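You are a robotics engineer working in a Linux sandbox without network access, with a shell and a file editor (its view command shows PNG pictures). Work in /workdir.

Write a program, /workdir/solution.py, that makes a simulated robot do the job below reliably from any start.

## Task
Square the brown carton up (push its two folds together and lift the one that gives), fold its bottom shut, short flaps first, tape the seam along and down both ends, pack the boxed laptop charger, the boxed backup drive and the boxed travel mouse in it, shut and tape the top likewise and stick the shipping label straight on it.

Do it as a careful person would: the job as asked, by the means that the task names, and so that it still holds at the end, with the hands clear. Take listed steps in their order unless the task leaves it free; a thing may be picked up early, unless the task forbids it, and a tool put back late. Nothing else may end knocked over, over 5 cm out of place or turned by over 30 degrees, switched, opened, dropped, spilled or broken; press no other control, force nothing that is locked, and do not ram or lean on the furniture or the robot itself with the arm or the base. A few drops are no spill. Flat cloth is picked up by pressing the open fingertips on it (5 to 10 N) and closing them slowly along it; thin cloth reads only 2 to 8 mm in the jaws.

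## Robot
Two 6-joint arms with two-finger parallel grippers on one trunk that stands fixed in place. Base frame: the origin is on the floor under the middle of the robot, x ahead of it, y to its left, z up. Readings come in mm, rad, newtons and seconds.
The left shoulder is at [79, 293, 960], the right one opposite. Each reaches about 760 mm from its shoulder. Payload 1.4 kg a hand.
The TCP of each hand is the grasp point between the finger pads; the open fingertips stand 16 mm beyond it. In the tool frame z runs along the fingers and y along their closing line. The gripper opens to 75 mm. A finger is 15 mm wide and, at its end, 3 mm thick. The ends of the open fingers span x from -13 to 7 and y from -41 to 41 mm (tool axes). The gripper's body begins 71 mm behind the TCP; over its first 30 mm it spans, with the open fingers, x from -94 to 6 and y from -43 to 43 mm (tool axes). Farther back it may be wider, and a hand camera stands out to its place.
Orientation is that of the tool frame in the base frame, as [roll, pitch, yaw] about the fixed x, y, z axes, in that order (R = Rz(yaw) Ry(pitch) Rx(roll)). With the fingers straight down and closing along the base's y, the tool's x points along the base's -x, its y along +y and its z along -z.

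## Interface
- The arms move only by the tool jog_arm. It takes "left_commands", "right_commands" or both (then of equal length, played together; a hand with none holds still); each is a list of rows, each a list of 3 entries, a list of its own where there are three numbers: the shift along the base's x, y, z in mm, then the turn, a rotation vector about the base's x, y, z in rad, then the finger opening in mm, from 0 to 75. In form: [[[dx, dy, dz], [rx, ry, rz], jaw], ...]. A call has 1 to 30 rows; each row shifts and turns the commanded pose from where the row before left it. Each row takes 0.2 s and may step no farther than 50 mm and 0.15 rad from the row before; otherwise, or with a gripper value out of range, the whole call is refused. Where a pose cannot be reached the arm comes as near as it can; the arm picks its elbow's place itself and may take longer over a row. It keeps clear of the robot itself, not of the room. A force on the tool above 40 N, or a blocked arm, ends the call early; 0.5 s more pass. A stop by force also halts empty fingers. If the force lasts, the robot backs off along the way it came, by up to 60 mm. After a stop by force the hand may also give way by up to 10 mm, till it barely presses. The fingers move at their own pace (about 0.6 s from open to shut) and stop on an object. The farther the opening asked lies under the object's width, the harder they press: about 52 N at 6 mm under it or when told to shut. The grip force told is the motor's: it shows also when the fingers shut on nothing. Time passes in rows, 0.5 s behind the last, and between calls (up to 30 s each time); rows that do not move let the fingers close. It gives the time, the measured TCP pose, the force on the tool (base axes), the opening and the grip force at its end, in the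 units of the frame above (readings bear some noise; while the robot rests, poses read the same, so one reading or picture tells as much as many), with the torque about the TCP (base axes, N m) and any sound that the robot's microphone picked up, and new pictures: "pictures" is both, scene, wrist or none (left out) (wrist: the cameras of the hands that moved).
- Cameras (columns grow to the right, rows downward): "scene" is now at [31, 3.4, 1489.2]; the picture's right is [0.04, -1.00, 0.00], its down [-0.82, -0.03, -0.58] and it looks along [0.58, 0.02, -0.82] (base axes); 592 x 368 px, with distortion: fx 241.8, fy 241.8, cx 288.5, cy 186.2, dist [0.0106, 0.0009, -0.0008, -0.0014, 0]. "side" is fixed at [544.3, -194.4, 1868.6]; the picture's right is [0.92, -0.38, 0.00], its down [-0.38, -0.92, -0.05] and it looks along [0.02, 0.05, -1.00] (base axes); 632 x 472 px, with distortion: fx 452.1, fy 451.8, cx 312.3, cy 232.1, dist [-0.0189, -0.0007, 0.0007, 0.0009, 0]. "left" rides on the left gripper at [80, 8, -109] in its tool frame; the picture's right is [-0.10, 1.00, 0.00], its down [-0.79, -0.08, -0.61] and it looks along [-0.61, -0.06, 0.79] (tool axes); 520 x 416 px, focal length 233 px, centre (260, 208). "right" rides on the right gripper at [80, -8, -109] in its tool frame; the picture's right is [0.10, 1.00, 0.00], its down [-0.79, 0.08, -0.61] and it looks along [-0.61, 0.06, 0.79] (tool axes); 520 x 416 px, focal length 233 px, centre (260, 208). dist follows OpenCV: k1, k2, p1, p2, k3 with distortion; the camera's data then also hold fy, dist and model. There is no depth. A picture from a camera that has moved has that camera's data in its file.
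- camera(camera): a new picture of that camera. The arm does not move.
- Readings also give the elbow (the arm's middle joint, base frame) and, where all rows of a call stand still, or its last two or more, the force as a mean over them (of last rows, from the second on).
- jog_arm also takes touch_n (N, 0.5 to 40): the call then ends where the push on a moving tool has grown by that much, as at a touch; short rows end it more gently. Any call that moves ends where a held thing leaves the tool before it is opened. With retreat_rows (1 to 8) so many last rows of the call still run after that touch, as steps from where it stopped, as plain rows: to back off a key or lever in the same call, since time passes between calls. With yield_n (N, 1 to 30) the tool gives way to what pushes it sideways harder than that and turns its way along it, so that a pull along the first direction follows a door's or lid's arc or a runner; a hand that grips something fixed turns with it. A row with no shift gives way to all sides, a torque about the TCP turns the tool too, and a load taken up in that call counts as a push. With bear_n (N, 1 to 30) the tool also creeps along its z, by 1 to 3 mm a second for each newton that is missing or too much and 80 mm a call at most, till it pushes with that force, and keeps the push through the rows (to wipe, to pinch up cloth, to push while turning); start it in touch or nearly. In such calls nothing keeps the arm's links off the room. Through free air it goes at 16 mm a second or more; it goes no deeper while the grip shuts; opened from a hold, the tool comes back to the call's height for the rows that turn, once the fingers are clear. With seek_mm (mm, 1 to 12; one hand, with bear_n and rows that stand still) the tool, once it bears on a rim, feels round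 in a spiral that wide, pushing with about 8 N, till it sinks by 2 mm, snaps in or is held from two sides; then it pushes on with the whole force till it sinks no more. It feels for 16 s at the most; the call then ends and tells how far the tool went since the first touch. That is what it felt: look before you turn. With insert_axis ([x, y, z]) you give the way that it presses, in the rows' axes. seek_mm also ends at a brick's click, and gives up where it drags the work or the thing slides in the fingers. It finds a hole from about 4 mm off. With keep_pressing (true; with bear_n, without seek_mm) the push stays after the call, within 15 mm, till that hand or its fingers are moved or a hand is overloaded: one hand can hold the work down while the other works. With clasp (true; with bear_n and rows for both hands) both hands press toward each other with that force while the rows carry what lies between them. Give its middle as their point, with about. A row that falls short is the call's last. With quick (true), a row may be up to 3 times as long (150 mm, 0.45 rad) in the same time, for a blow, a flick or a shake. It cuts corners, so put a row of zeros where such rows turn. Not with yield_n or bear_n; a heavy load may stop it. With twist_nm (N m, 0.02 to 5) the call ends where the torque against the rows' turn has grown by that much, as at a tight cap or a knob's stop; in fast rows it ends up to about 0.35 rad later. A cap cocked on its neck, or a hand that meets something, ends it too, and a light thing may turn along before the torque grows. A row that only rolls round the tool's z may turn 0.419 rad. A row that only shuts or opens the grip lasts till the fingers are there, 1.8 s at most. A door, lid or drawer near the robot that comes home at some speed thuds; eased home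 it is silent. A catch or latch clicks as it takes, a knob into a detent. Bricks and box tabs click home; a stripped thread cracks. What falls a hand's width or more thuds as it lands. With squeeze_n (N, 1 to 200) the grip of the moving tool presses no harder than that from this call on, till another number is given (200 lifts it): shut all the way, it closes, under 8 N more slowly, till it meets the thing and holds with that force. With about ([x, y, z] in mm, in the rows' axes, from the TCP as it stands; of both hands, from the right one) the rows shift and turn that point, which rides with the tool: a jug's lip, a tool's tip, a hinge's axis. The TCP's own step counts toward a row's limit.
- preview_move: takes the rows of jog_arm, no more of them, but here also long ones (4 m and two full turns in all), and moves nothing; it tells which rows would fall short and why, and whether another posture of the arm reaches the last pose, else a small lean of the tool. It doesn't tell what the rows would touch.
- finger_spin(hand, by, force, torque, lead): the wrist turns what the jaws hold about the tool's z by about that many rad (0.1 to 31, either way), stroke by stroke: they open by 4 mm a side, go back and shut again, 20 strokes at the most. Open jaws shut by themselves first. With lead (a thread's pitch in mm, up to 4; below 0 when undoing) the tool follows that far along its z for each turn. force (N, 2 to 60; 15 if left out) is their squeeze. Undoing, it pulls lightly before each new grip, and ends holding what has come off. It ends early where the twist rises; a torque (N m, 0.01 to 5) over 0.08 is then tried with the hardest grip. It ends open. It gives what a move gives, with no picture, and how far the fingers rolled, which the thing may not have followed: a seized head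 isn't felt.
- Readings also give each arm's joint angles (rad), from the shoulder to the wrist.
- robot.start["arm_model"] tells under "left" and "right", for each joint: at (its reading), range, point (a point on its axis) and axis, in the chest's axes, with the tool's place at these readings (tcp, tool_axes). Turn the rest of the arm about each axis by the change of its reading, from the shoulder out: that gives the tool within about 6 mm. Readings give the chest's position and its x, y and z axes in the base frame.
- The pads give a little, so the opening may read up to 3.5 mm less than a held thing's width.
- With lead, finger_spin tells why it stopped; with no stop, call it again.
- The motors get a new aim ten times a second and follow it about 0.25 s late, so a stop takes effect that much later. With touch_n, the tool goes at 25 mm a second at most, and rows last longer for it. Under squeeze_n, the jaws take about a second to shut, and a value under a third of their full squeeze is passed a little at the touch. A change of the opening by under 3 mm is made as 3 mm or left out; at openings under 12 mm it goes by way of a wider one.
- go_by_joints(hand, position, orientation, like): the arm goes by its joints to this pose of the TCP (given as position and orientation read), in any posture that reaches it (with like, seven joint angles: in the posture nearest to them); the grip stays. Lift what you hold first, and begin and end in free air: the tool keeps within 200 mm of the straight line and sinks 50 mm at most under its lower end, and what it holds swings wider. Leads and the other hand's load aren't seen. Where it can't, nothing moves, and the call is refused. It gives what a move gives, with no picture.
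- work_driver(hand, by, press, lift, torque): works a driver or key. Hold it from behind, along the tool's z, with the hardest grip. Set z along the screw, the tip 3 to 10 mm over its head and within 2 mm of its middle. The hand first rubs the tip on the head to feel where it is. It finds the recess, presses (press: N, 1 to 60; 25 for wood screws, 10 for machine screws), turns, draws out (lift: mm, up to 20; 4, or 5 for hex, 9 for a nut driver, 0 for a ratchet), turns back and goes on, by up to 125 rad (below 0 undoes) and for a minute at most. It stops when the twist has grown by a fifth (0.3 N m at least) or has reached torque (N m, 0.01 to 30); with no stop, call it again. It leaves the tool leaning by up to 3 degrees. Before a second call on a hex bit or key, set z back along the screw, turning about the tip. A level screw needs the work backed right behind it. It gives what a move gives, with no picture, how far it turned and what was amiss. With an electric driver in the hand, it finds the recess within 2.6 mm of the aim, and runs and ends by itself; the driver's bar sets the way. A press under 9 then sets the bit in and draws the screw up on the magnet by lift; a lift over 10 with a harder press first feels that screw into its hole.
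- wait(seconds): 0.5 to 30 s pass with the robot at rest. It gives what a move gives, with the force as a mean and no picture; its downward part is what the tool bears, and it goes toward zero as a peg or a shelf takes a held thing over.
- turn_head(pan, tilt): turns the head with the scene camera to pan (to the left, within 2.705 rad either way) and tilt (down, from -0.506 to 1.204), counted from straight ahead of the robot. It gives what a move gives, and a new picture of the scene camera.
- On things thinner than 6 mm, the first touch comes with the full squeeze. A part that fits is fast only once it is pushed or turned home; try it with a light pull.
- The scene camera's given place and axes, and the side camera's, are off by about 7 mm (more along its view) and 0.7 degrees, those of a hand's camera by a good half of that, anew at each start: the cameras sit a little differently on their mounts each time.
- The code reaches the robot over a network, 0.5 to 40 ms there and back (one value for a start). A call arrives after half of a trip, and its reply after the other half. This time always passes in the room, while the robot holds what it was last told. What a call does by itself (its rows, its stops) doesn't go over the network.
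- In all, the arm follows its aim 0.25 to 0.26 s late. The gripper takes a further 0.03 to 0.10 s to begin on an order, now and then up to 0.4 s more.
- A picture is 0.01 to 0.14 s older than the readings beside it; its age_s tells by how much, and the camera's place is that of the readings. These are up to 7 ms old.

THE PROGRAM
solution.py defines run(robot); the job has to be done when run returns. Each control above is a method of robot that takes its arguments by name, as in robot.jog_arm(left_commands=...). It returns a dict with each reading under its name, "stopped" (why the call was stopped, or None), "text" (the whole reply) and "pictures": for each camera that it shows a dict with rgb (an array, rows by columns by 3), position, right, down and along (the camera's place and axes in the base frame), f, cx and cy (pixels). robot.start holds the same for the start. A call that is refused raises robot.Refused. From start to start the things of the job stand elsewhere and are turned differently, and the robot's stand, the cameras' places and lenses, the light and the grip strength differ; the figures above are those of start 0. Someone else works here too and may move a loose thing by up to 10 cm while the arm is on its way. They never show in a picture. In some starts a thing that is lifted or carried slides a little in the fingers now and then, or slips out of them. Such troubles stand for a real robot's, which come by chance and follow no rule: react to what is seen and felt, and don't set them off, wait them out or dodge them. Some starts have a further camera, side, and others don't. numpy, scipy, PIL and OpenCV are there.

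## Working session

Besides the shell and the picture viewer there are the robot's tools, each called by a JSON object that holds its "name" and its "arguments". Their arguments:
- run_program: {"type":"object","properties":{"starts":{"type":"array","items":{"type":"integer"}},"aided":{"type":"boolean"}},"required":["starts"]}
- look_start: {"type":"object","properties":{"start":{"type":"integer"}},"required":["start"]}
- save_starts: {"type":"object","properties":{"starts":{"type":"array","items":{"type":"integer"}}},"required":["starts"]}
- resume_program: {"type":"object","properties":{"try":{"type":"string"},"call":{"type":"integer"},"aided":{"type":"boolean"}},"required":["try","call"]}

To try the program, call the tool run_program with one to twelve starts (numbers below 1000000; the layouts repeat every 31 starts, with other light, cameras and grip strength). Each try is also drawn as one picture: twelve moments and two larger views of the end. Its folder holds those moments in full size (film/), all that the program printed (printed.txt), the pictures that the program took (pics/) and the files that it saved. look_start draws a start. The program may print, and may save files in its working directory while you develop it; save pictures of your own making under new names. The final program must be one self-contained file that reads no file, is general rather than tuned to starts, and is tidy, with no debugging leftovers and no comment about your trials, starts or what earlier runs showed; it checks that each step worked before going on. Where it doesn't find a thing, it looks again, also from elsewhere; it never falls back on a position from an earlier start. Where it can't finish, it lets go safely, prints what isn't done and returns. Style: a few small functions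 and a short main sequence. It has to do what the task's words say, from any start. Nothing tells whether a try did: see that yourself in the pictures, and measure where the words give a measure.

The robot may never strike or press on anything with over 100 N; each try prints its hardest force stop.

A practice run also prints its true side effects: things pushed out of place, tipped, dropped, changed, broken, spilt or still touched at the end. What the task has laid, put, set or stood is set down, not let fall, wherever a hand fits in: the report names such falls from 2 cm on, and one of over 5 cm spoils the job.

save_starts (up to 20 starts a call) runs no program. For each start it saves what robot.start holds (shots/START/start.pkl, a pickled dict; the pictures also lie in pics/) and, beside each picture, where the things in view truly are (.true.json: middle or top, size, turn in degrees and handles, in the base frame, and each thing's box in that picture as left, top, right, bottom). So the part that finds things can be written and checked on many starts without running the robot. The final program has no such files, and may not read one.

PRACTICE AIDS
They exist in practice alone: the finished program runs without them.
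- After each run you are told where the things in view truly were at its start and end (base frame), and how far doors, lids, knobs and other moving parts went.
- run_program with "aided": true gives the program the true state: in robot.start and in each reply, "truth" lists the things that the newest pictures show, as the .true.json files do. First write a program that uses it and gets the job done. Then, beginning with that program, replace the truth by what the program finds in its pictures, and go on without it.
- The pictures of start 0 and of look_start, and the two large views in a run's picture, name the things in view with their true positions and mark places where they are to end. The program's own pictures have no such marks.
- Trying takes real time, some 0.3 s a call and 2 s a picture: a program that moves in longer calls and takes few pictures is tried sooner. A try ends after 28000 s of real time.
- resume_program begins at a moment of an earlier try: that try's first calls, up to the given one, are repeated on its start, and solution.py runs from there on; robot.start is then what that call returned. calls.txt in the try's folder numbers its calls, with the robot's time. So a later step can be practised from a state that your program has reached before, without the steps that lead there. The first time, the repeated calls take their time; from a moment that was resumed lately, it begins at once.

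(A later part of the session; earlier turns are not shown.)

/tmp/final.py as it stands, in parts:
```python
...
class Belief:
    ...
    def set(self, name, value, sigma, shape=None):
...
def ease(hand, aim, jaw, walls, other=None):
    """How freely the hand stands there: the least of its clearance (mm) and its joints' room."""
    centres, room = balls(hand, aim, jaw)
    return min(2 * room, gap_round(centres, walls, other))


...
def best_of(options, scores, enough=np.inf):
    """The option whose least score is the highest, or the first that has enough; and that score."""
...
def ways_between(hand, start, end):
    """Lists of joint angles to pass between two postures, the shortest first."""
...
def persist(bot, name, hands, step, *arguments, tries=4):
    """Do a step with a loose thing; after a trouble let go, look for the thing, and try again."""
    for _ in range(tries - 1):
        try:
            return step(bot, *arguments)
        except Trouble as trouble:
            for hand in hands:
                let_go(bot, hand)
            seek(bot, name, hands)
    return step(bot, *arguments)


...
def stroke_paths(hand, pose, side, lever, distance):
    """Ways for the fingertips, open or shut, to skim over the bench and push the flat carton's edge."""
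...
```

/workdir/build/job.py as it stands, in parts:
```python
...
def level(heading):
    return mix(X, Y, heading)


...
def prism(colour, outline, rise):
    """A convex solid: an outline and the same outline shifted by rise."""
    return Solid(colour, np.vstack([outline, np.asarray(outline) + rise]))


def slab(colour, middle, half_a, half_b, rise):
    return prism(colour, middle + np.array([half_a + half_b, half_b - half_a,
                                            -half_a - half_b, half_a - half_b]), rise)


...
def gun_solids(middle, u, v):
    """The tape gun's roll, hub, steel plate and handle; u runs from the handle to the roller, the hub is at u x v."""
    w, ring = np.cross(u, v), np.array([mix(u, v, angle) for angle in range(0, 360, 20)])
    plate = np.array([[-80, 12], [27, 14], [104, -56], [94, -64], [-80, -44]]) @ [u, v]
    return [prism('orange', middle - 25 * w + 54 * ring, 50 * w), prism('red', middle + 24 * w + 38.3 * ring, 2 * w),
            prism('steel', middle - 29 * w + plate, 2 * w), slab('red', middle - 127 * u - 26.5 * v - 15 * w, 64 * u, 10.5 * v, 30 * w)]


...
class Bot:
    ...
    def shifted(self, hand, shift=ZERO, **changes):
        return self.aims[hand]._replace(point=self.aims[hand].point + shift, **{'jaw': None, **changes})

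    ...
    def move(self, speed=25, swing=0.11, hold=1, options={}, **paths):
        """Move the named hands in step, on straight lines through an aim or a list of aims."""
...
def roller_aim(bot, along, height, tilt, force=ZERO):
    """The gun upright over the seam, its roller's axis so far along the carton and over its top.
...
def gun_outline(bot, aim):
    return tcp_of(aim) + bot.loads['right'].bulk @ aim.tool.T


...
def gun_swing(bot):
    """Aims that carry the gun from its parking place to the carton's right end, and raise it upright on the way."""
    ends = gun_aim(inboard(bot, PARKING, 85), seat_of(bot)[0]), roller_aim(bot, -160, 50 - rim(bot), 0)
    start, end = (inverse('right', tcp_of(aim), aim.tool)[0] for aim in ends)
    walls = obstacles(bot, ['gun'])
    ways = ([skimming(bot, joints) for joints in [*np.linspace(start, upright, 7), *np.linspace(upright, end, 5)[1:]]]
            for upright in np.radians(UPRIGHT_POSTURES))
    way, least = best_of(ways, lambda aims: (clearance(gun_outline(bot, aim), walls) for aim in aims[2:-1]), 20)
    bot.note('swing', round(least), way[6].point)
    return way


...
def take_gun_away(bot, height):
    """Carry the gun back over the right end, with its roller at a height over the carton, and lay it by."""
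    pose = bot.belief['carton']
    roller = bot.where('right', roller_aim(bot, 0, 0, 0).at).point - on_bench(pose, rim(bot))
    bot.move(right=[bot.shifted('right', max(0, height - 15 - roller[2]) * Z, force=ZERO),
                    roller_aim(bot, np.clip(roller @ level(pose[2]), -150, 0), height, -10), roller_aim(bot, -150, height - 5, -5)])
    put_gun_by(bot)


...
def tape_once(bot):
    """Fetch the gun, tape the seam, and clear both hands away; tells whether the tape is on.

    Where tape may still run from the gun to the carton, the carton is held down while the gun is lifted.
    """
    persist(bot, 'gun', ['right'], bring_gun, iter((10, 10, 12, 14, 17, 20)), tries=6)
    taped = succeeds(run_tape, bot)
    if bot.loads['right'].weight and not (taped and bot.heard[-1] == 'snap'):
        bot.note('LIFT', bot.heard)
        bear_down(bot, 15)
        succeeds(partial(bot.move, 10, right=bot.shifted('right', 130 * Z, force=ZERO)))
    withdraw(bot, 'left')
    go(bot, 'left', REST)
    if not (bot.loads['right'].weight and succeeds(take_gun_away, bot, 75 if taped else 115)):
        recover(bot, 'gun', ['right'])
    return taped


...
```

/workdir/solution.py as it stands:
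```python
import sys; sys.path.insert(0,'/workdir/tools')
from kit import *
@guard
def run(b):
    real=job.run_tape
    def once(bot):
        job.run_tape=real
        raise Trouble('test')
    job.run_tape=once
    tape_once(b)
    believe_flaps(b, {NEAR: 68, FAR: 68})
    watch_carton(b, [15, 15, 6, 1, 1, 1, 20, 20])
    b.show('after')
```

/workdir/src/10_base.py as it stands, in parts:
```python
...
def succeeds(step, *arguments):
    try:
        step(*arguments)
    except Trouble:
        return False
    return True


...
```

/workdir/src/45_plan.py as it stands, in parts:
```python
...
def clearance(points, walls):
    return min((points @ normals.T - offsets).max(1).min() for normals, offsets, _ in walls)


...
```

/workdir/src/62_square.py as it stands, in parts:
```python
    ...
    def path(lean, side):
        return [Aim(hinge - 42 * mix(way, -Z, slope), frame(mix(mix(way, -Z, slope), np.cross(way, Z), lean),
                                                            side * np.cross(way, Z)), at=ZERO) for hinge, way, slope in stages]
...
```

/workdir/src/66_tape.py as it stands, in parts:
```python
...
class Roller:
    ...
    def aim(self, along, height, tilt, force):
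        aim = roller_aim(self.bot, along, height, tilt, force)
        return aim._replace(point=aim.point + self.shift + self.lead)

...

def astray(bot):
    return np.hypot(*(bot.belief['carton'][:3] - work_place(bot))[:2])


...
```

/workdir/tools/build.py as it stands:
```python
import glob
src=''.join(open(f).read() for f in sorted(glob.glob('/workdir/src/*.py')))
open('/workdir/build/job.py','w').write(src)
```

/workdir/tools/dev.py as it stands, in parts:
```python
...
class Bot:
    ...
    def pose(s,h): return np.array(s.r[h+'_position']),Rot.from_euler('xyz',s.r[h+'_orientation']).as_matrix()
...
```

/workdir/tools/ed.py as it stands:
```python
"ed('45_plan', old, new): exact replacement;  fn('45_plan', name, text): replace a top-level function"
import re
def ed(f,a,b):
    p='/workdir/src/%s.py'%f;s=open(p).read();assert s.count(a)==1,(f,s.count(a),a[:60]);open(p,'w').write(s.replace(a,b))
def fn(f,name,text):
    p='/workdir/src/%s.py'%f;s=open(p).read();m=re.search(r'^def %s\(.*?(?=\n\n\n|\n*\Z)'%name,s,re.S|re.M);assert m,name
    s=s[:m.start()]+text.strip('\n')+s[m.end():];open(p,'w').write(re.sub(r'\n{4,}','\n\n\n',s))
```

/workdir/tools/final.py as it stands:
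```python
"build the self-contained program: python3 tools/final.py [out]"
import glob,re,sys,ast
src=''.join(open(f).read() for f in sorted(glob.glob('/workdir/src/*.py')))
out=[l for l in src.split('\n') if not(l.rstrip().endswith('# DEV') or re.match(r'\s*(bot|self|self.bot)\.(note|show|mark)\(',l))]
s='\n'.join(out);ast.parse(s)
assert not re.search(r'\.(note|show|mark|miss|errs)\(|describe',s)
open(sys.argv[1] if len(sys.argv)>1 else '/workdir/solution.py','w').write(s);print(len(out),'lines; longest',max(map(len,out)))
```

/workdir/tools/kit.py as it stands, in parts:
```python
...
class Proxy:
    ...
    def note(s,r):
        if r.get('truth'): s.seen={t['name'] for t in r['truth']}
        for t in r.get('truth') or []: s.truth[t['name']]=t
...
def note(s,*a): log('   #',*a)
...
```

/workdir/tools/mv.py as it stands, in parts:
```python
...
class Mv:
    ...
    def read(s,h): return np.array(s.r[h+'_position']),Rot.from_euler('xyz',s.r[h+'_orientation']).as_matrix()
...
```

```bash
cd /workdir && python3 - <<'EOF'
import sys
sys.path.insert(0,'tools')
from ed import *
ed('66_tape','''    bot.move(right=[bot.shifted('right', max(0, height - 15 - roller[2]) * Z, force=ZERO),
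                    roller_aim(bot, np.clip(roller @ level(pose[2]), -150, 0), height, -10), roller_aim(bot, -150, height - 5, -5)])
''','''    bot.move(right=[bot.shifted('right', max(0, height - 15 - roller[2]) * Z, force=ZERO),
                    roller_aim(bot, np.clip(roller @ level(pose[2]), -150, 0), height, -10),
                    roller_aim(bot, -150, height - 10, -5)])
''')
ed('66_tape',"75 if taped else 115","80 if taped else 110")
ed('30_things',"""            prism('steel', middle - 29 * w + plate, 2 * w), slab('red', middle - 127 * u - 26.5 * v - 15 * w, 64 * u, 10.5 * v, 30 * w)]""","""            prism('steel', middle - 29 * w + plate, 2 * w),
            slab('red', middle - 127 * u - 26.5 * v - 15 * w, 64 * u, 10.5 * v, 30 * w)]""")
EOF
cat src/61_slide.py src/62_square.py src/70_pack.py
```

```text
# ---------------------------------------------------------------- sliding the flat carton within reach

FLAT_PLACES = np.array([[450, -128, -91], [445, -150, -92], [438, -172, -93], [408, -112, -106]])
FLAT_HALF, GYRATION = ((LONG + SHORT) / 2 + 2, WALL / 2 + FLAP), 115.0


def flat_middle(pose):
    return on_bench(pose) + SHORT / 2 * level(pose[2])


def astray(pose, goal):
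    """How far the flat carton is from a goal; too near counts more, since there is no room to push it away."""
    miss = flat_middle(pose) - flat_middle(goal)
    return np.linalg.norm(np.r_[miss, 3.5 * wrap(pose[2] - goal[2])]) + 3 * max(0, -12 - miss[0])


def slid(pose, side, lever, distance):
    """The flat carton's pose once it has been pushed on one of its sides, off the middle by a lever."""
    spin = -np.degrees(lever * distance / GYRATION ** 2)
    middle = flat_middle(pose) + distance * np.sinc(spin / 360) * level(pose[2] + 90 * side + spin / 2)
    return np.r_[(middle - SHORT / 2 * level(pose[2] + spin))[:2], pose[2] + spin]


def stroke_paths(hand, pose, side, lever, distance):
    """Ways for the fingertips, open or shut, to skim over the bench and push the flat carton's edge."""
    inward, along = level(pose[2] + 90 * side), level(pose[2] + 90 * side + 90)
    edge = flat_middle(pose) - FLAT_HALF[side % 2] * inward + lever * along
    poses = [slid(pose, side, lever, share * distance) for share in (0, 0.33, 0.67, 1)]
    straight = heading_of(edge - shoulder(hand))
    hands = [(tool, 75) for tool in straddling(along, (90, 105, 80, 120, 60, 130, 50))]
    hands += [(reaching(straight + off, slope, roll), 0) for slope in (85, 65, 45) for off in (0, 35, -35) for roll in (0, 90, -90)]
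    for tool, jaw in hands:
        if tool[:, 0] @ inward > -0.4 or tool[:, 2] @ inward > -0.1:
            touch = Aim(edge + 3.5 * Z, tool, jaw, at=foremost(tool, 0.3 * inward - Z))
            clear = [touch._replace(point=touch.point - back * inward + up * Z) for back, up in ((36, 50), (36, 7), (22, 0))]
            yield clear + [carried(touch, pose, there) for there in poses] + [carried(clear[0], pose, poses[-1])]


def plan_stroke(bot, goal):
    """The hand and its aims for the best push that is free to be made."""
    pose, walls = bot.belief['carton'], obstacles(bot, ['carton'])
    pushes = [(side, share * (FLAT_HALF[1 - side % 2] - 48), distance) for side in range(4)
              for share in np.linspace(-1, 1, 9) for distance in (12, 20, 32, 48, 70)]
    for push in sorted(pushes, key=lambda push: astray(slid(pose, *push), goal))[:80]:
        swept = edge_points(solid for share in (0.5, 1) for solid in flat_shape(slid(pose, *push[:2], share * push[2])))
        for hand in HANDS[::-1] if clearance(swept, walls) > 8 else ():
            aims, least = best_of(stroke_paths(hand, pose, *push), lambda aims: (ease(hand, aim, aim.jaw, walls) for aim in aims), 9)
            if least > 4:
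                bot.note('push', np.round(push), hand, aims[0].jaw, describe(aims[0].tool), round(least), slid(pose, *push))
                return hand, aims
    raise Trouble('there is no room to slide the carton')


def slide_flat(bot):
    """Push the flat carton about till both hands can reach its folds."""
    walls = obstacles(bot, ['carton'])

    def room(place):
        yield max(ease('left', aims[-1], 0, walls) for aims in stop_paths(place + 14 * Y))
        yield clearance(edge_points(tube_shape([*(place + 20 * Y), 135])[-1:]), walls) - 10
        yield 5 * clearance(edge_points(flat_shape(place)), walls)
    goal = best_of(FLAT_PLACES, room, 8)[0]
    for _ in range(10):
        if astray(bot.belief['carton'], goal) < 22:
            return
        hand, aims = plan_stroke(bot, goal)
        go(bot, other_hand(hand), REST)
        go(bot, hand, aims[0])
        confirm(bot, 'carton', hand)
        bot.move(12, hold=0, **{hand: aims[1:3]})
        bot.move(7, **{hand: aims[3:-1]})
        bot.move(15, **{hand: aims[-1]})
        views = [bot.snap(hand)]
        go(bot, hand, REST)
        views.append(bot.snap('scene'))
        find(bot, views, 'carton')
        refine(bot.belief, views, (14, 9, 6, 4))
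    raise Trouble('the flat carton does not come to its place')


# ---------------------------------------------------------------- squaring the carton up

def lower_tip(tool, jaw):
    return TIP - (jaw / 2 + 3) * Y * np.sign(tool[2, 1])


def toward_low_fold(pose, slope):
    """Frame of the right hand as it works on the high fold."""
    heading = min(pose[2] + 180, 72)
    return frame(mix(level(heading), -Z, slope), level(heading + 90))


def stop_paths(pose):
    _, u, v = placed(pose)
    for off, place in product((0, 15, 30), (0, -15, 15, -30, 30)):
        tool = frame(mix(mix(u, v, off), -Z, 55), -v)
        foot = on_bench(pose) - (LONG / 2 + 11 + off / 6) * u + place * v
        yield [Aim(foot + up * Z, tool, 0, at=lower_tip(tool, 0)) for up in (70, 6, 0)]


def stop_low_fold(bot):
    """Stand the left fingertips on the bench, as a stop for the low fold."""
    go(bot, 'right', REST)
    before = bot.belief['carton']
    aims = choose(bot, 'left', stop_paths(before), [obstacles(bot, ['carton'])], enough=10)
    go(bot, 'left', aims[0])
    confirm(bot, 'carton', 'left')
    _, low, stop = (carried(aim, before, bot.belief['carton']) for aim in aims)
    bot.move(15, left=low)
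    bot.move(5, left=stop._replace(force=-3 * Z))
    bot.move(left=stop._replace(force=6 * level(before[2]) - 16 * Z))


def crack(bot, push):
    """Push the high fold toward the stop with a finger's edge, and lift it till the carton gives."""
    pose = [*bot.belief['carton'][:3], 2]
    u = level(pose[2])
    high, tool = creases(pose)[2], toward_low_fold(pose, 55)
    under = lower_tip(tool, 0)
    edge, beside = 2 * TIP - under, on_bench(high + 18 * u)
    go(bot, 'right', Aim(beside + 70 * Z, tool, 0, at=under))
    bot.move(15, right=Aim(beside + 6 * Z, tool, at=under))
    bot.move(5, right=Aim(beside - 3 * Z, tool, None, -2 * Z, under))
    height = high[2] + 0.5 + bot.where('right', under).point[2] - BENCH
    for _ in range(4):
        bot.move(12, hold=0, right=Aim(high + 30 * u + Z, tool, at=edge))
        bot.move(7, right=[Aim(high + out * u, tool, at=edge) for out in (25, -20)])
        miss = bot.where('right', edge).point[2] - height
        if abs(miss) < 1.3:
            break
        high[2] -= 0.8 * miss
    for force in (7, 14, push):
        start = bot.where('right', edge).point
        start += np.cross(u, np.cross(bot.aims['right'].point - start, u))
        bot.move(right=Aim(start, tool, None, -force * u - Z, edge))
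    for angle in (8, 14, 20, 26, 36, 46):
        given = np.linalg.norm(bot.where('right', edge).point - start + 360 * u) < 349
        if angle < 30 or given:
            point = start + SHORT * (mix(u, Z, angle) - mix(u, Z, 2))
            bot.move(8, right=Aim(point, tool, None, -(6 if given else push) * mix(u, Z, angle / 2.5), edge))
    bot.move(12, right=Aim(start + 8 * u + 25 * Z, tool, at=edge))
    bot.move(right=Aim(start + 30 * u + 80 * Z, tool, 44, at=edge))
    bot.belief.set('carton', [*pose[:3], 16 if given else 2], [1] * 4, tube_shape)
    glance(bot, ['right'], 'carton', [5, 5, 2, 6], (30, 20, 12, 6, 4))
    bot.note('cracked', given, bot.belief['carton'])
    if bot.belief['carton'][3] < 5:
        raise Trouble('the carton does not give')


def fold_over(bot):
    """Fork the high fold and swing it up and well past square, so that it springs back to square."""
    pose, slope, jaw = bot.belief['carton'], 62, 44
    u, foot, tool = level(pose[2]), creases(pose)[1], toward_low_fold(pose, slope)

    def fork(angle, force, clear=ZERO):
        corner = foot + SHORT * mix(u, Z, angle) + 2 * (u + Z)
        point = corner - jaw * np.cos(np.radians(slope)) * (Z + u / np.tan(np.radians(max(slope, angle))))
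        return Aim(np.maximum(point, on_bench(point, 6)) + clear, tool, jaw, force, lower_tip(tool, jaw - 6))
    bot.move(15, right=[fork(pose[3], ZERO, 30 * u + 40 * Z), fork(pose[3], ZERO, 30 * u + 6 * Z),
                        fork(pose[3], ZERO, 5 * Z)])
    bot.show('forked')
    bot.move(10, right=[fork(angle, -4 * u, 4 * Z) for angle in np.linspace(pose[3], 75, 5)[1:]]
             + [fork(88, -4 * u - 8 * Z), fork(97, -4 * u - 15 * Z)])
    bot.show('up')
    bot.move(left=bot.shifted('left', -6 * u + 4 * Z, force=ZERO))
    bot.move(left=bot.shifted('left', -70 * u + 100 * Z))
    go(bot, 'left', REST)
    succeeds(partial(bot.move, 10, hold=8, right=[fork(angle, -2 * u - 11 * Z) for angle in (105, 120, 130, 138)]))
    bot.show('over')
    bot.move(12, right=[fork(angle, -6 * Z) for angle in (125, 110, 95)] + [fork(88, ZERO)])
    bot.move(15, right=bot.shifted('right', 60 * u + 45 * Z))
    bot.show('let go')
    bot.belief.mean[bot.belief.slots['carton'][3]] = 87
    watch_carton(bot, [10, 10, 5, 5])
    if not 60 < bot.belief['carton'][3] < 120:
        raise Trouble('the carton does not stay square')


def open_fold(bot, pushes):
    slide_flat(bot)
    stop_low_fold(bot)
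    crack(bot, next(pushes))


def square_up(bot):
    persist(bot, 'gun', ['right'], park_gun)
    persist(bot, 'carton', HANDS, open_fold, cycle((22, 25, 28)), tries=6)
    fold_over(bot)


def tip_up(bot, hinge, ahead, place, height):
    """Lift the lying carton by the upper long flap that points at the robot, and stand it on its far end.

    height is that of the flap's hinge once the carton stands.
    """
    onward, width = level(place[2] - 90), SHORT + 1.5 * BOARD

    def tilted(angle):
        return on_bench(place) + (26 - width / 2) * onward + turn(np.cross(onward, Z), angle) @ (width * onward + height * Z)
    stages = [(hinge - 85 * ahead + 30 * Z, ahead, 35), (hinge - 75 * ahead - 12 * Z, ahead, 32),
              (hinge - 12 * Z, ahead, 32), (hinge, ahead, 32), (hinge + 50 * Z + 10 * ahead, ahead, 55),
              (tilted(35) + 16 * Z, onward, 72), *((tilted(angle), onward, 72) for angle in (31, 20, 11, 1)),
              (tilted(1) + 70 * Z - 45 * onward, onward, 72)]

    def path(lean, side):
        return [Aim(hinge - 42 * mix(way, -Z, slope), frame(mix(mix(way, -Z, slope), np.cross(way, Z), lean),
                                                            side * np.cross(way, Z)), at=ZERO) for hinge, way, slope in stages]
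    go(bot, 'left', REST)
    aims = choose(bot, 'right', (path(lean, side) for lean in (0, 15, -15) for side in (1, -1)),
                  [obstacles(bot, ['carton'])], enough=12)
    go(bot, 'right', aims[0]._replace(jaw=75))
    bot.move(15, right=aims[1:4])
    if not 0.7 < bot.grip('right', 0) < 8:
        raise Trouble('the flap is not in the fingers')
    bot.move(12, right=aims[4])
    bot.move(12, hold=2, right=aims[5])
    bot.move(8, right=aims[6:8])
    bot.grip('right', 30)
    bot.move(8, right=aims[8:10])
    bot.grip('right', 45)
    bot.move(15, right=aims[10])
    bot.belief.set('carton', [*place, 0, 0, 0, 0, -5], [1] * 8, partial(box_shape, height))


def work_place(bot):
    """Where the carton is folded and taped: well on the bench, and with room for the gun before the leaflet."""
    place = inboard(bot, np.array([462, -170, 132]), 120)
    gun = on_bench(place, 55) - 255 * level(place[2]) + np.outer((-30, 30), level(place[2] + 90))
    while clearance(gun, bot.fixtures) < 8:
        place, gun = place - 5 * bot.edge[0], gun - 5 * bot.edge[0]
    return place


def stand_tube(bot):
    """Stand the squared carton on its top flaps; it sways as it is set down."""
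    pose, place = bot.belief['carton'], work_place(bot)
    ahead, sway = placed(pose)[2], -30 * level(place[2])
    hinge = np.mean(creases(pose)[2:], 0) + BOARD / 2 * Z - WALL / 2 * ahead
    tip_up(bot, hinge, ahead, place + sway, UPSIDE_DOWN)
    bot.belief.mean[bot.belief.slots['carton'][:3]] = place
    watch_carton(bot, [15, 15, 8, 8, 5, 5, 5, 10])


# ---------------------------------------------------------------- packing

PACKING = {'charger': (1, 0), 'drive': (-1, 0), 'mouse': (-1, ITEMS['drive'][3])}
ROW, ITEM_SQUEEZE, OVER_FLAPS = 28.0, 18, 240.0
Grasp = namedtuple('Grasp', 'axes at')
Grasp.__doc__ = "The tool frame in an item's axes, and the middle of the item's top in the tool frame."


def item_grasps(pitches=(0,), tilts=(0,), twists=(0,), offsets=(0,)):
    """Grasps across an item's width, the straightest first."""
    ways = sorted(product(pitches, tilts, twists, offsets), key=lambda way: np.abs(way) @ [1, 5, 3, 2])
    return [Grasp(axes, offset * axes[0]) for pitch, tilt, twist, offset in ways for side in (1, -1)
            for axes in [turn(Z, twist) @ turn(X, tilt) @ frame(-Z, side * X) @ turn(Y, pitch)]]


GRASPS = {'right': item_grasps(), 'left': item_grasps(range(-40, 31, 10), (0, 10, -10), (0, 12, -12), (0, 24, -24))}


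def item_path(name, pose, grasp, opened=True):
    """Aims from above down to the top of an item that lies at pose."""
    top, tool = on_bench(pose, ITEMS[name][3] + 3), turn(Z, pose[2]) @ grasp.axes
    jaw = min(75, ITEMS[name][2] + 16 + 30 * np.sqrt(1 - grasp.axes[1, 1] ** 2)) if opened else None
    return [Aim(top + up * Z - back * tool[:, 2], tool, jaw, at=grasp.at) for up, back in ((30, 45), (20, 12), (0, 0))]


def item_bulk(name):
    """Points on an item's sides, about the middle of its top."""
    _, length, width, height = ITEMS[name]
    return np.array(list(product(np.linspace(-length, length, 5) / 2, (-width / 2, width / 2), (0, -height))))


def pick_path(bot, hand, name, needed=-5):
    return choose(bot, hand, (item_path(name, bot.belief[name], grasp) for grasp in GRASPS[hand]),
                  [obstacles(bot, [name])], enough=14, needed=needed)


def pick_item(bot, hand, name):
    """Go over an item, look whether it is still there, and lift it; gives the grasp once the fingers have straightened it."""
    go(bot, other_hand(hand), REST)
    hover = pick_path(bot, hand, name)[0]
    grasp = Grasp(turn(Z, -bot.belief[name][2]) @ hover.tool, hover.at)
    go(bot, hand, hover)
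    confirm(bot, name, hand)
    aims = item_path(name, bot.belief[name], grasp, False)
    bot.move(10, hold=0, **{hand: aims[1]})
    bot.arrive(hand, aims[2])
    if not -5 < bot.grip(hand, 0, ITEM_SQUEEZE) - ITEMS[name][2] < 8:
        raise Trouble(f'the {name} is not in the fingers')
    bot.belief.drop(name)
    bot.loads[hand] = Load(1.5, grasp.at, item_bulk(name) @ grasp.axes + grasp.at)
    bot.move(15, **{hand: aims[1::-1]})
    return Grasp(frame(-Z, X) @ rot(np.arcsin(grasp.axes[2, 0]) * Y), grasp.at * [1, 0, 1])


def put_item(bot, hand, name, aims):
    """Lower an item along some aims till it is down, let it go, and come back the same way."""
    go(bot, hand, aims[0])
    with suppress(Trouble):
        bot.move(15, hold=0, **{hand: aims[:-2]})
        lead = bot.arrive(hand, aims[-2])
        bot.move(6, hold=2, **{hand: aims[-1]._replace(point=aims[-1].point + lead)})
    bot.show('put ' + name)
    bot.grip(hand, max(ITEMS[name][2], bot.gap(hand) + 1) + 5)
    bot.loads[hand], height = Load(), bot.where(hand, aims[0].at).point[2]
    bot.move(18, **{hand: [aim for aim in aims[-2:0:-1] if aim.point[2] > height] + aims[:1]})


def hand_over(bot, name):
    """Set an item down with the left hand where the right one can take it."""
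    grasp, walls = pick_item(bot, 'left', name), obstacles(bot)

    def room(spot):
        outline = on_bench(spot, ITEMS[name][3]) + item_bulk(name) @ turn(Z, spot[2]).T
        yield min(on_bench(spot) @ bot.edge[0] - bot.edge[1] - 25, clearance(outline, walls))
        for hand, grasps in (('left', [grasp]), ('right', GRASPS['right'])):
            yield max(min(min(ease(hand, aim, 75, walls), reach_left(bot, hand, aim)) for aim in item_path(name, spot, g)[::2])
                      for g in grasps)
    spots = sorted(product(range(300, 501, 20), range(-40, 161, 20), range(0, 360, 15)),
                   key=lambda spot: np.linalg.norm(np.subtract(spot, (340, 60, 140))))
    spot, least = best_of(spots, room, 18)
    bot.note('spot', spot, least)
    put_item(bot, 'left', name, item_path(name, spot, grasp, False))
    bot.belief.set(name, spot, [5, 5, 4], partial(item_shape, name))


def stow_path(bot, name):
    """Aims from over the flaps down to an item's place in the carton; the hand's body stays near the middle."""
    (origin, u, v), (row, under) = placed(bot.belief['carton']), PACKING[name]
    heights = [*np.linspace(OVER_FLAPS, 85 + under / 2, 7), 2 * BOARD + under + ITEMS[name][3] + 11]
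    return [Aim(origin - 4 * u + np.interp(height, [105, 180], [row * ROW, 0]) * v + height * Z,
                turn(u, np.interp(height, [105, OVER_FLAPS], [row * 15, -16])) @ frame(-Z, u), at=ZERO)
            for height in heights]


def pack(bot, name):
    if not succeeds(pick_path, bot, 'right', name, 5):
        hand_over(bot, name)
    pick_item(bot, 'right', name)
    go(bot, 'right', stow_path(bot, name)[0])
    glance(bot, ['scene', 'right'], 'carton', [4, 4, 2, 1, 3, 3, 3, 3])
    if bot.gap('right') < ITEMS[name][2] - 5:
        raise Trouble(f'the {name} has slipped from the fingers')
    put_item(bot, 'right', name, stow_path(bot, name))


def pack_all(bot):
    for name in PACKING:
        persist(bot, name, HANDS, pack, name)
    watch_carton(bot, [8, 8, 4, 1, 4, 4, 4, 4])
```

```bash
cd /workdir && sed -i 's/astray(bot)/off_place(bot)/' src/66_tape.py src/72_label.py && python3 - <<'EOF'
import sys
sys.path.insert(0,'tools')
from ed import *
ed('61_slide',"""            aims, least = best_of(stroke_paths(hand, pose, *push), lambda aims: (ease(hand, aim, aim.jaw, walls) for aim in aims), 9)""","""            aims, least = best_of(stroke_paths(hand, pose, *push),
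                                  lambda aims: (ease(hand, aim, aim.jaw, walls) for aim in aims), 9)""")
EOF
cat >> tools/final.py <<'EOF'
import collections,builtins,symtable
tree=ast.parse(s);names=[]
for n in tree.body:
    if isinstance(n,(ast.FunctionDef,ast.ClassDef)): names.append(n.name)
    elif isinstance(n,ast.Assign): names+=[x.id for t in n.targets for x in ast.walk(t) if isinstance(x,ast.Name) and isinstance(x.ctx,ast.Store)]
    elif isinstance(n,(ast.Import,ast.ImportFrom)): names+=[a.asname or a.name for a in n.names]
print('twice',[k for k,c in collections.Counter(names).items() if c>1])
used=set()
def walk(t):
    for y in t.get_symbols():
        if y.is_referenced() and (y.is_global() or t.get_type()=='module'): used.add(y.get_name())
        if t.get_type()=='function' and y.is_assigned() and not y.is_referenced() and y.is_local() and y.get_name()!='_' and not any(y.get_name() in c.get_identifiers() for c in t.get_children()): print('unused local',t.get_name(),y.get_name())
    for c in t.get_children(): walk(c)
walk(symtable.symtable(s,'s','exec'))
print('undefined',sorted(used-set(names)-set(dir(builtins))),'unused',sorted(set(names)-used-{'run'}))
EOF
python3 tools/build.py && python3 tools/final.py && cp -r src backup/src_w25a && sed -n 1,30p solution.py
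```

```text
2473 lines; longest 132
twice []
unused local top_view mask
unused local hinges middle
unused local hinges along
unused local hinges across
unused local move k
unused local travel share
unused local play kept
unused local choose mate
unused local above points
unused local above tool
unused local go least
unused local persist trouble
unused local genexpr grasp
unused local drag_gun origin
unused local drag_gun u
unused local genexpr tool
unused local stroke_paths straight
unused local stroke_paths touch
unused local stop_paths tool
unused local stop_paths foot
unused local path tip
unused local path reach
unused local path place
unused local path upright
unused local approach before
unused local straddling ahead
unused local stands reach
unused local path edges
unused local check_seat edges
unused local gun_walls handle
unused local gun_walls axes
unused local gun_swing least
unused local genexpr tool
unused local roll_over solids
unused local roll_over around
unused local roll_over axle
unused local roll_over scenes
unused local roll_over pivots
unused local roll_over spin
unused local item_path top
unused local item_path tool
unused local item_path jaw
unused local put_item height
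unused local hand_over least
unused local stow_path origin
unused local stow_path u
unused local stow_path v
unused local stow_path row
unused local peel_path end
unused local peel_path heading
unused local lay_path heading
unused local label_shows b
unused local genexpr tool
undefined ['angle', 'heading', 'name', 'radius', 'roll', 'side', 'slope', 't', 'x', 'y', 'z'] unused []
"""Square up a flat carton, shut and tape its bottom, pack it, shut and tape its top, label it.

Lengths are in mm, forces in N, angles in degrees (joint angles and rotation vectors in rad).
"""
import re
from collections import namedtuple
from contextlib import suppress
from copy import deepcopy
from functools import cache, partial
from itertools import cycle, groupby, product

import cv2
import numpy as np
from scipy.ndimage import binary_fill_holes
from scipy.spatial.distance import cdist
from scipy.spatial.transform import Rotation

X, Y, Z = np.eye(3)
ZERO = np.zeros(3)
HANDS = ('left', 'right')
CAMERAS = ('scene', *HANDS)
BENCH, ROOM_LEFT = 740.0, 480.0


class Trouble(Exception):
    """A step did not work."""


class NoRoom(Trouble):
    """No way was found to make a move, and nothing has moved."""
```

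```bash
cd /workdir && python3 - <<'EOF'
import sys
sys.path.insert(0,'tools')
from ed import *
ed('50_survey',"""        except Trouble as trouble:
            bot.note('RETRY', name, trouble)""","""        except Trouble:
            bot.note('RETRY', name, __import__('sys').exc_info()[1])""")
ed('66_tape',"""    way, least = best_of(ways, lambda aims: (clearance(gun_outline(bot, aim), walls) for aim in aims[2:-1]), 20)
    bot.note('swing', round(least), way[6].point)
    return way
""","""    return best_of(ways, lambda aims: (clearance(gun_outline(bot, aim), walls) for aim in aims[2:-1]), 20)[0]
""")
ed('70_pack',"""    spot, least = best_of(spots, room, 18)
    bot.note('spot', spot, least)
""","""    spot = best_of(spots, room, 18)[0]
    bot.note('spot', spot)
""")
s=open('tools/final.py').read().split('\n')
open('tools/final.py','w').write('\n'.join(l for l in s if 'unused local' not in l))
EOF
sed -n 30,160p src/10_base.py; cat src/45_plan.py
```

```text
    """No way was found to make a move, and nothing has moved."""


def succeeds(step, *arguments):
    try:
        step(*arguments)
    except Trouble:
        return False
    return True


# ---------------------------------------------------------------- geometry

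def unit(v):
    return np.asarray(v, float) / np.linalg.norm(v)


def rot(vector):
    return cv2.Rodrigues(np.asarray(vector, float))[0]


def rotvec(matrix):
    return Rotation.from_matrix(matrix).as_rotvec()


def turn(axis, degrees):
    return rot(np.asarray(axis) * np.radians(degrees))


def mix(a, b, degrees):
    """Direction a, swung by an angle toward the perpendicular direction b."""
    return a * np.cos(np.radians(degrees)) + b * np.sin(np.radians(degrees))


def level(heading):
    return mix(X, Y, heading)


def heading_of(v):
    return np.degrees(np.arctan2(v[1], v[0]))


def wrap(degrees, period=360):
    return (degrees + period / 2) % period - period / 2


def on_bench(p, height=0.0):
    return np.array([p[0], p[1], BENCH + height])


def frame(fingers, camera_side):
    """Tool frame with the fingers along one direction and the camera toward another."""
    z = unit(fingers)
    x = unit(camera_side - z * (z @ camera_side))
    return np.column_stack([x, np.cross(z, x), z])


def reaching(heading, slope, roll=0.0):
    """Tool frame whose fingers point along a heading and down by a slope, camera below."""
    ahead = level(heading)
    return frame(mix(ahead, -Z, slope), mix(-Z, -ahead, slope)) @ turn(Z, roll)


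# ---------------------------------------------------------------- the arms' build

JOINT_MIN = np.array([-2.583, -1.536, 0.035, -1.536, 0.035, -2.059])
JOINT_MAX = np.array([3.019, 2.059, 3.054, 1.536, 3.107, 2.059])
JOINT_SWEEP = np.array([450, 300, 300, 250, 200, 100])
STIFFNESS = np.array([330e3, 400e3, 280e3, 14e3, 12e3, 10e3])
LINKS = np.array([[0, 0, 0], [20, 0, 0], [20, 0, 264], [265, 0, 324], [339, 0, 324],
                  [374.3, 0, 324], [505.3, 0, 280.0]])
LINK_WEIGHTS, FLEX = [0, 0, 12, 5, 4.5, 8, 3], 1.05e-6
SIDE = {'left': 1, 'right': -1}
TIP = np.array([-3, 0, 16.0])


def shoulder(hand):
    return np.array([60, 300 * SIDE[hand], 960.0])


def forward(hand, joints):
    """Points on the six joint axes and the TCP, the tool frame, and the axes."""
    side = SIDE[hand]
    points = LINKS + shoulder(hand)
    axes = np.array([-side * Z, Y, Y, Y, side * Z, -side * X])
    tool = np.column_stack([-Z, Y, X])
    for j, angle in enumerate(joints - np.array([0, 0, np.pi / 2, 0, np.pi / 2, 0])):
        step = rot(axes[j] * angle)
        points[j + 1:] = points[j] + (points[j + 1:] - points[j]) @ step.T
        axes[j + 1:] = axes[j + 1:] @ step.T
        tool = step @ tool
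    return points, tool, axes


def inverse(hand, tcp, tool):
    """Joint angles for a pose, and the room (degrees, or mm / 2 of reach) left to the limits."""
    side = SIDE[hand]
    wrist = tcp - tool @ [44, 0, 166.3] - shoulder(hand)
    swing = np.arctan2(wrist[1], wrist[0])
    local = rot(-swing * Z) @ tool
    pitch = np.arctan2(-local[2, 2], local[0, 2])
    pitch += 2 * np.pi * (pitch < -2)
    yaw = np.arcsin(np.clip(local[1, 2], -1, 1))
    out = np.hypot(wrist[0], wrist[1]) - 20 - 74 * np.cos(pitch)
    up = wrist[2] + 74 * np.sin(pitch)
    upper, fore, span = 264, np.hypot(245, 60), np.hypot(out, up)
    bend = np.arccos(np.clip((span ** 2 + upper ** 2 - fore ** 2) / (2 * span * upper), -1, 0.996))
    lift = np.arctan2(out, up) - bend
    dip = np.arctan2(upper * np.cos(lift) - up, out - upper * np.sin(lift)) + np.arctan2(60, 245)
    rest = (rot(pitch * Y) @ rot(yaw * Z)).T @ local
    joints = np.array([-side * swing, lift, dip - lift + np.pi / 2, pitch - dip,
                       np.pi / 2 + side * yaw, -side * np.arctan2(rest[2, 1], rest[1, 1])])
    room = np.degrees(min((joints - JOINT_MIN).min(), (JOINT_MAX - joints).min()))
    return joints, min(room, (upper + fore - span) / 2)


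def droop(hand, joints):
    """How far the links bend under their own weight, as joint angles."""
    points, _, axes = forward(hand, joints)
    moments = np.cross(points[None] - points[:6, None], -Z) * np.triu([LINK_WEIGHTS] * 6)[..., None]
    return FLEX * (axes * moments.sum(1)).sum(1)


def true_arm(hand, joints, errors):
    """Like forward, for an arm whose errors are six joint offsets and a shift."""
    points, tool, axes = forward(hand, joints + errors[:6] + droop(hand, joints))
    return points + errors[6:9], tool, axes


# ---------------------------------------------------------------- keeping clear

HAND_BALLS = np.array(
    [[x, side * y, 16 - 87 * t, 3 + 2 * t, side] for t in np.linspace(0.15, 1, 6) for side in (1, -1)
     for x in np.linspace(-9 - 81 * t, 3, 2 + int(4 * t)) for y in {2 + 3 * t, min(27 * t, 20)}]
    + [[x, y, z, 10, 0] for x in range(-84, 0, 20) for y in (-33, 0, 33) for z in (-81, -93)]
    + [[x, y, -72, 2, 0] for x in (-93, 5) for y in range(-42, 43, 21)]
    + [[x, 58 * side, -88, 10, -side] for x in (-84, -60) for side in (1, -1)]
    + [[-44, 0, z, 31, 0] for z in (-115, -140, -166)]
    + [[x, 0, -126, 6, 0] for x in range(0, 61, 15)] + [[86, 0, -124, 17, 0]], float)
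RADII = np.r_[HAND_BALLS[:, 3], [28] * 2, [38, 42], [36] * 12]
BERTHS = np.r_[np.maximum(HAND_BALLS[:, 3] + 4, 1.65 * HAND_BALLS[:, 3] - 1), 36, 36, 50, 46, 46, 46, 50, 56, 70, 90, 112,
               112, 90, 80, 80, 80]
FROM_TIP = np.r_[np.clip((TIP[2] - HAND_BALLS[:, 2]) / 100, 0.15, 1), [1] * 16]
FURNITURE = [(Z[None], BENCH, True), (-Y[None], -ROOM_LEFT, False),
             (*faces(slab('dark', np.array([40, 0, 770]), 138 * X, 448 * Y, 96 * Z)), False),
             (*faces(slab('dark', np.array([10, 0, 860]), 70 * X, 70 * Y, 700 * Z)), False)]


def balls(hand, aim, jaw):
    """Centres of balls that fill the hand and the arm, and the room to the joints' limits."""
    joints, room = inverse(hand, tcp_of(aim), aim.tool)
    points, _, axes = forward(hand, joints)
    local = HAND_BALLS[:, :3] + HAND_BALLS[:, 4:] * jaw / 2 * Y
    motor = points[4] + 0.19 * (points[3] - points[4]) + np.outer([52, 76], SIDE[hand] * axes[4])
    return np.vstack([tcp_of(aim) + local @ aim.tool.T, motor, np.linspace(points[4], points[3], 2),
                      np.linspace(points[3], points[2], 7), np.linspace(points[2], points[1], 5)]), room


def obstacles(bot, ignore=(), touched=()):
    """The faces of the things' solids, and whether the fingertips are meant to touch them."""
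    return bot.fixtures + [(*faces(solid), name in touched) for name in bot.belief.shapes if name not in ('mat', *ignore)
                           for solid in bot.belief.solids(name)]


def gap_round(centres, walls, other):
    """The least clearance of an arm's balls from obstacles and from the other arm's balls."""
    gaps = []
    for normals, offsets, touched in walls + FURNITURE:
        gap = (centres @ normals.T - offsets).max(1) - RADII
        gaps.append((gap + 2) / FROM_TIP if touched else gap)
    if other is not None:
        gaps.append((cdist(centres, other[0]) - BERTHS).min(1) - BERTHS)
    return np.min(gaps)


def ease(hand, aim, jaw, walls, other=None):
    """How freely the hand stands there: the least of its clearance (mm) and its joints' room."""
    centres, room = balls(hand, aim, jaw)
    return min(2 * room, gap_round(centres, walls, other))


def reach_left(bot, hand, aim, spare=0):
    """The room to the joints' limits of the arm as it truly stands, for an aim that lies farther ahead by spare."""
    return 2 * inverse(hand, tcp_of(aim) + spare * X - bot.belief[hand][6:9], aim.tool)[1]


def clearance(points, walls):
    return min((points @ normals.T - offsets).max(1).min() for normals, offsets, _ in walls)


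def edge_points(solids):
    return np.vstack([row for solid in solids for row in np.linspace(solid.corners, np.roll(solid.corners, 1, 0), 9)])


def other_hand(hand):
    return HANDS[hand == 'left']


def best_of(options, scores, enough=np.inf):
    """The option whose least score is the highest, or the first that has enough; and that score."""
    best, highest = None, -np.inf
    for option in options:
        least = enough
        for score in scores(option):
            least = min(least, score)
            if least <= highest:
                break
        else:
            best, highest = option, least
        if highest >= enough:
            break
    return best, highest


def choose(bot, hand, plans, scenes, beside=(None,), enough=25, needed=-8, spare=0):
    """The plan (a list of aims) whose tightest aim is the easiest; earlier plans win ties.

    scenes are the obstacles, and beside the other hand's aims, at each step of a plan. spare is reach kept in hand.
    """
    mate = other_hand(hand)
    others = [aim and balls(mate, aim, bot.jaws[mate] if aim.jaw is None else aim.jaw) for aim in beside]

    def eases(plan):
        jaw = bot.jaws[hand]
        yield from (reach_left(bot, hand, aim, spare) for aim in plan)
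        for aim, walls, other in zip(plan, cycle(scenes), cycle(others)):
            jaw = jaw if aim.jaw is None else aim.jaw
            yield ease(hand, aim, jaw, walls, other)
    best, least = best_of(plans, eases, enough)
    bot.note('ease', hand, round(least), describe(best[0].tool))
    if least < needed:
        raise NoRoom(f'the {hand} hand finds no room')
    return best


TOOLS = [reaching(heading, slope, roll) for slope in (60, 70, 50, 80, 40, 30, 20)
         for heading in range(-140, 141, 20) for roll in range(-180, 180, 30)]


def ways_between(hand, start, end):
    """Lists of joint angles to pass between two postures, the shortest first."""
    def above(joints):
        points, tool, _ = forward(hand, joints)
        lifted = [inverse(hand, points[-1] + up * Z - back * tool[:, 2], tool)[0]
                  for up, back in ((80, 0), (50, 60), (150, 30), (0, 60))]
        return [[], *([np.clip(q, JOINT_MIN + 0.1, JOINT_MAX - 0.1)] for q in lifted)]
    middles = [[], [(start + end) / 2 + [0, -0.3, -0.1, 0.2, 0, 0]], [(start + end) / 4 + REST / 2], [REST],
               [np.r_[q[0], REST[1:3], q[3:]] for q in (start, end)]]
    return sorted((a + b + c for a, b, c in product(above(start), middles, above(end))), key=len)


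def go(bot, hand, goal):
    """Travel through free air to an aim or to joint angles, by the simplest way that is clear."""
    goal = goal if isinstance(goal, Aim) else aim_of(hand, goal)
    start, end = bot.joints(hand), inverse(hand, tcp_of(goal), goal.tool)[0]
    walls, mate, jaw = obstacles(bot), other_hand(hand), bot.jaws[hand] if goal.jaw is None else goal.jaw
    other = balls(mate, bot.where(mate), bot.jaws[mate])

    def free(joints):
        aim = aim_of(hand, joints)
        return min(gap_round(balls(hand, aim, jaw)[0], walls, other),
                   clearance(tcp_of(aim) + bot.loads[hand].bulk @ aim.tool.T, walls + FURNITURE))
    ends = [(joints, free(joints)) for joints in (start, end)]

    @cache
    def spare(a, b):
        stops = np.linspace(a, b, int(abs(np.subtract(a, b)) @ JOINT_SWEEP / 25) + 3)[1:]
        return min(free(q) - min(20, *(gap + abs(q - there) @ JOINT_SWEEP / 12 for there, gap in ends)) for q in stops)

    def spares(way):
        stops = [tuple(q) for q in (start, *way, end)]
        return map(spare, stops, stops[1:])
    best, least = best_of(ways_between(hand, start, end), spares, -2)
    if least < -2: bot.note('way', hand, len(best), round(least), [round(gap) for _, gap in ends])  # DEV
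    for joints in best:
        bot.travel(hold=0, **{hand: joints})
    bot.travel(**{hand: goal})
    miss = bot.where(hand, goal.at).point - goal.point
    if hand in bot.adrift or np.linalg.norm(miss * [1.7, 1.7, 1]) > 14:
        bot.note('ANCHOR', hand, miss)
        bot.anchor(hand)


def pointing_at(hand, target, distance):
    """Aims from which the hand's camera has the target in the free half of its picture."""
    straight = heading_of(target - shoulder(hand))
    for slope in (55, 45, 65, 35, 80):
        for heading in straight - SIDE[hand] * np.array([25, 10, 40, -5]):
            tool = reaching(heading, slope)
            yield [Aim(target - tool @ [10, 0, distance], tool, 75)]
```

```bash
cd /workdir && python3 - <<'EOF'
import sys
sys.path.insert(0,'tools')
from ed import *
ed('45_plan',"""    best, least = best_of(ways_between(hand, start, end), spares, -2)
    if least < -2: bot.note('way', hand, len(best), round(least), [round(gap) for _, gap in ends])  # DEV
    for joints in best:
""","""    for joints in best_of(ways_between(hand, start, end), spares, -2)[0]:
""")
EOF
python3 tools/build.py && python3 tools/final.py && rm -rf backup/src_w25a && cp -r src backup/src_w25a && cp solution.py backup/final_170.py
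```

```text
2471 lines; longest 132
twice []
undefined ['angle', 'heading', 'name', 'radius', 'roll', 'side', 'slope', 't', 'x', 'y', 'z'] unused []
```

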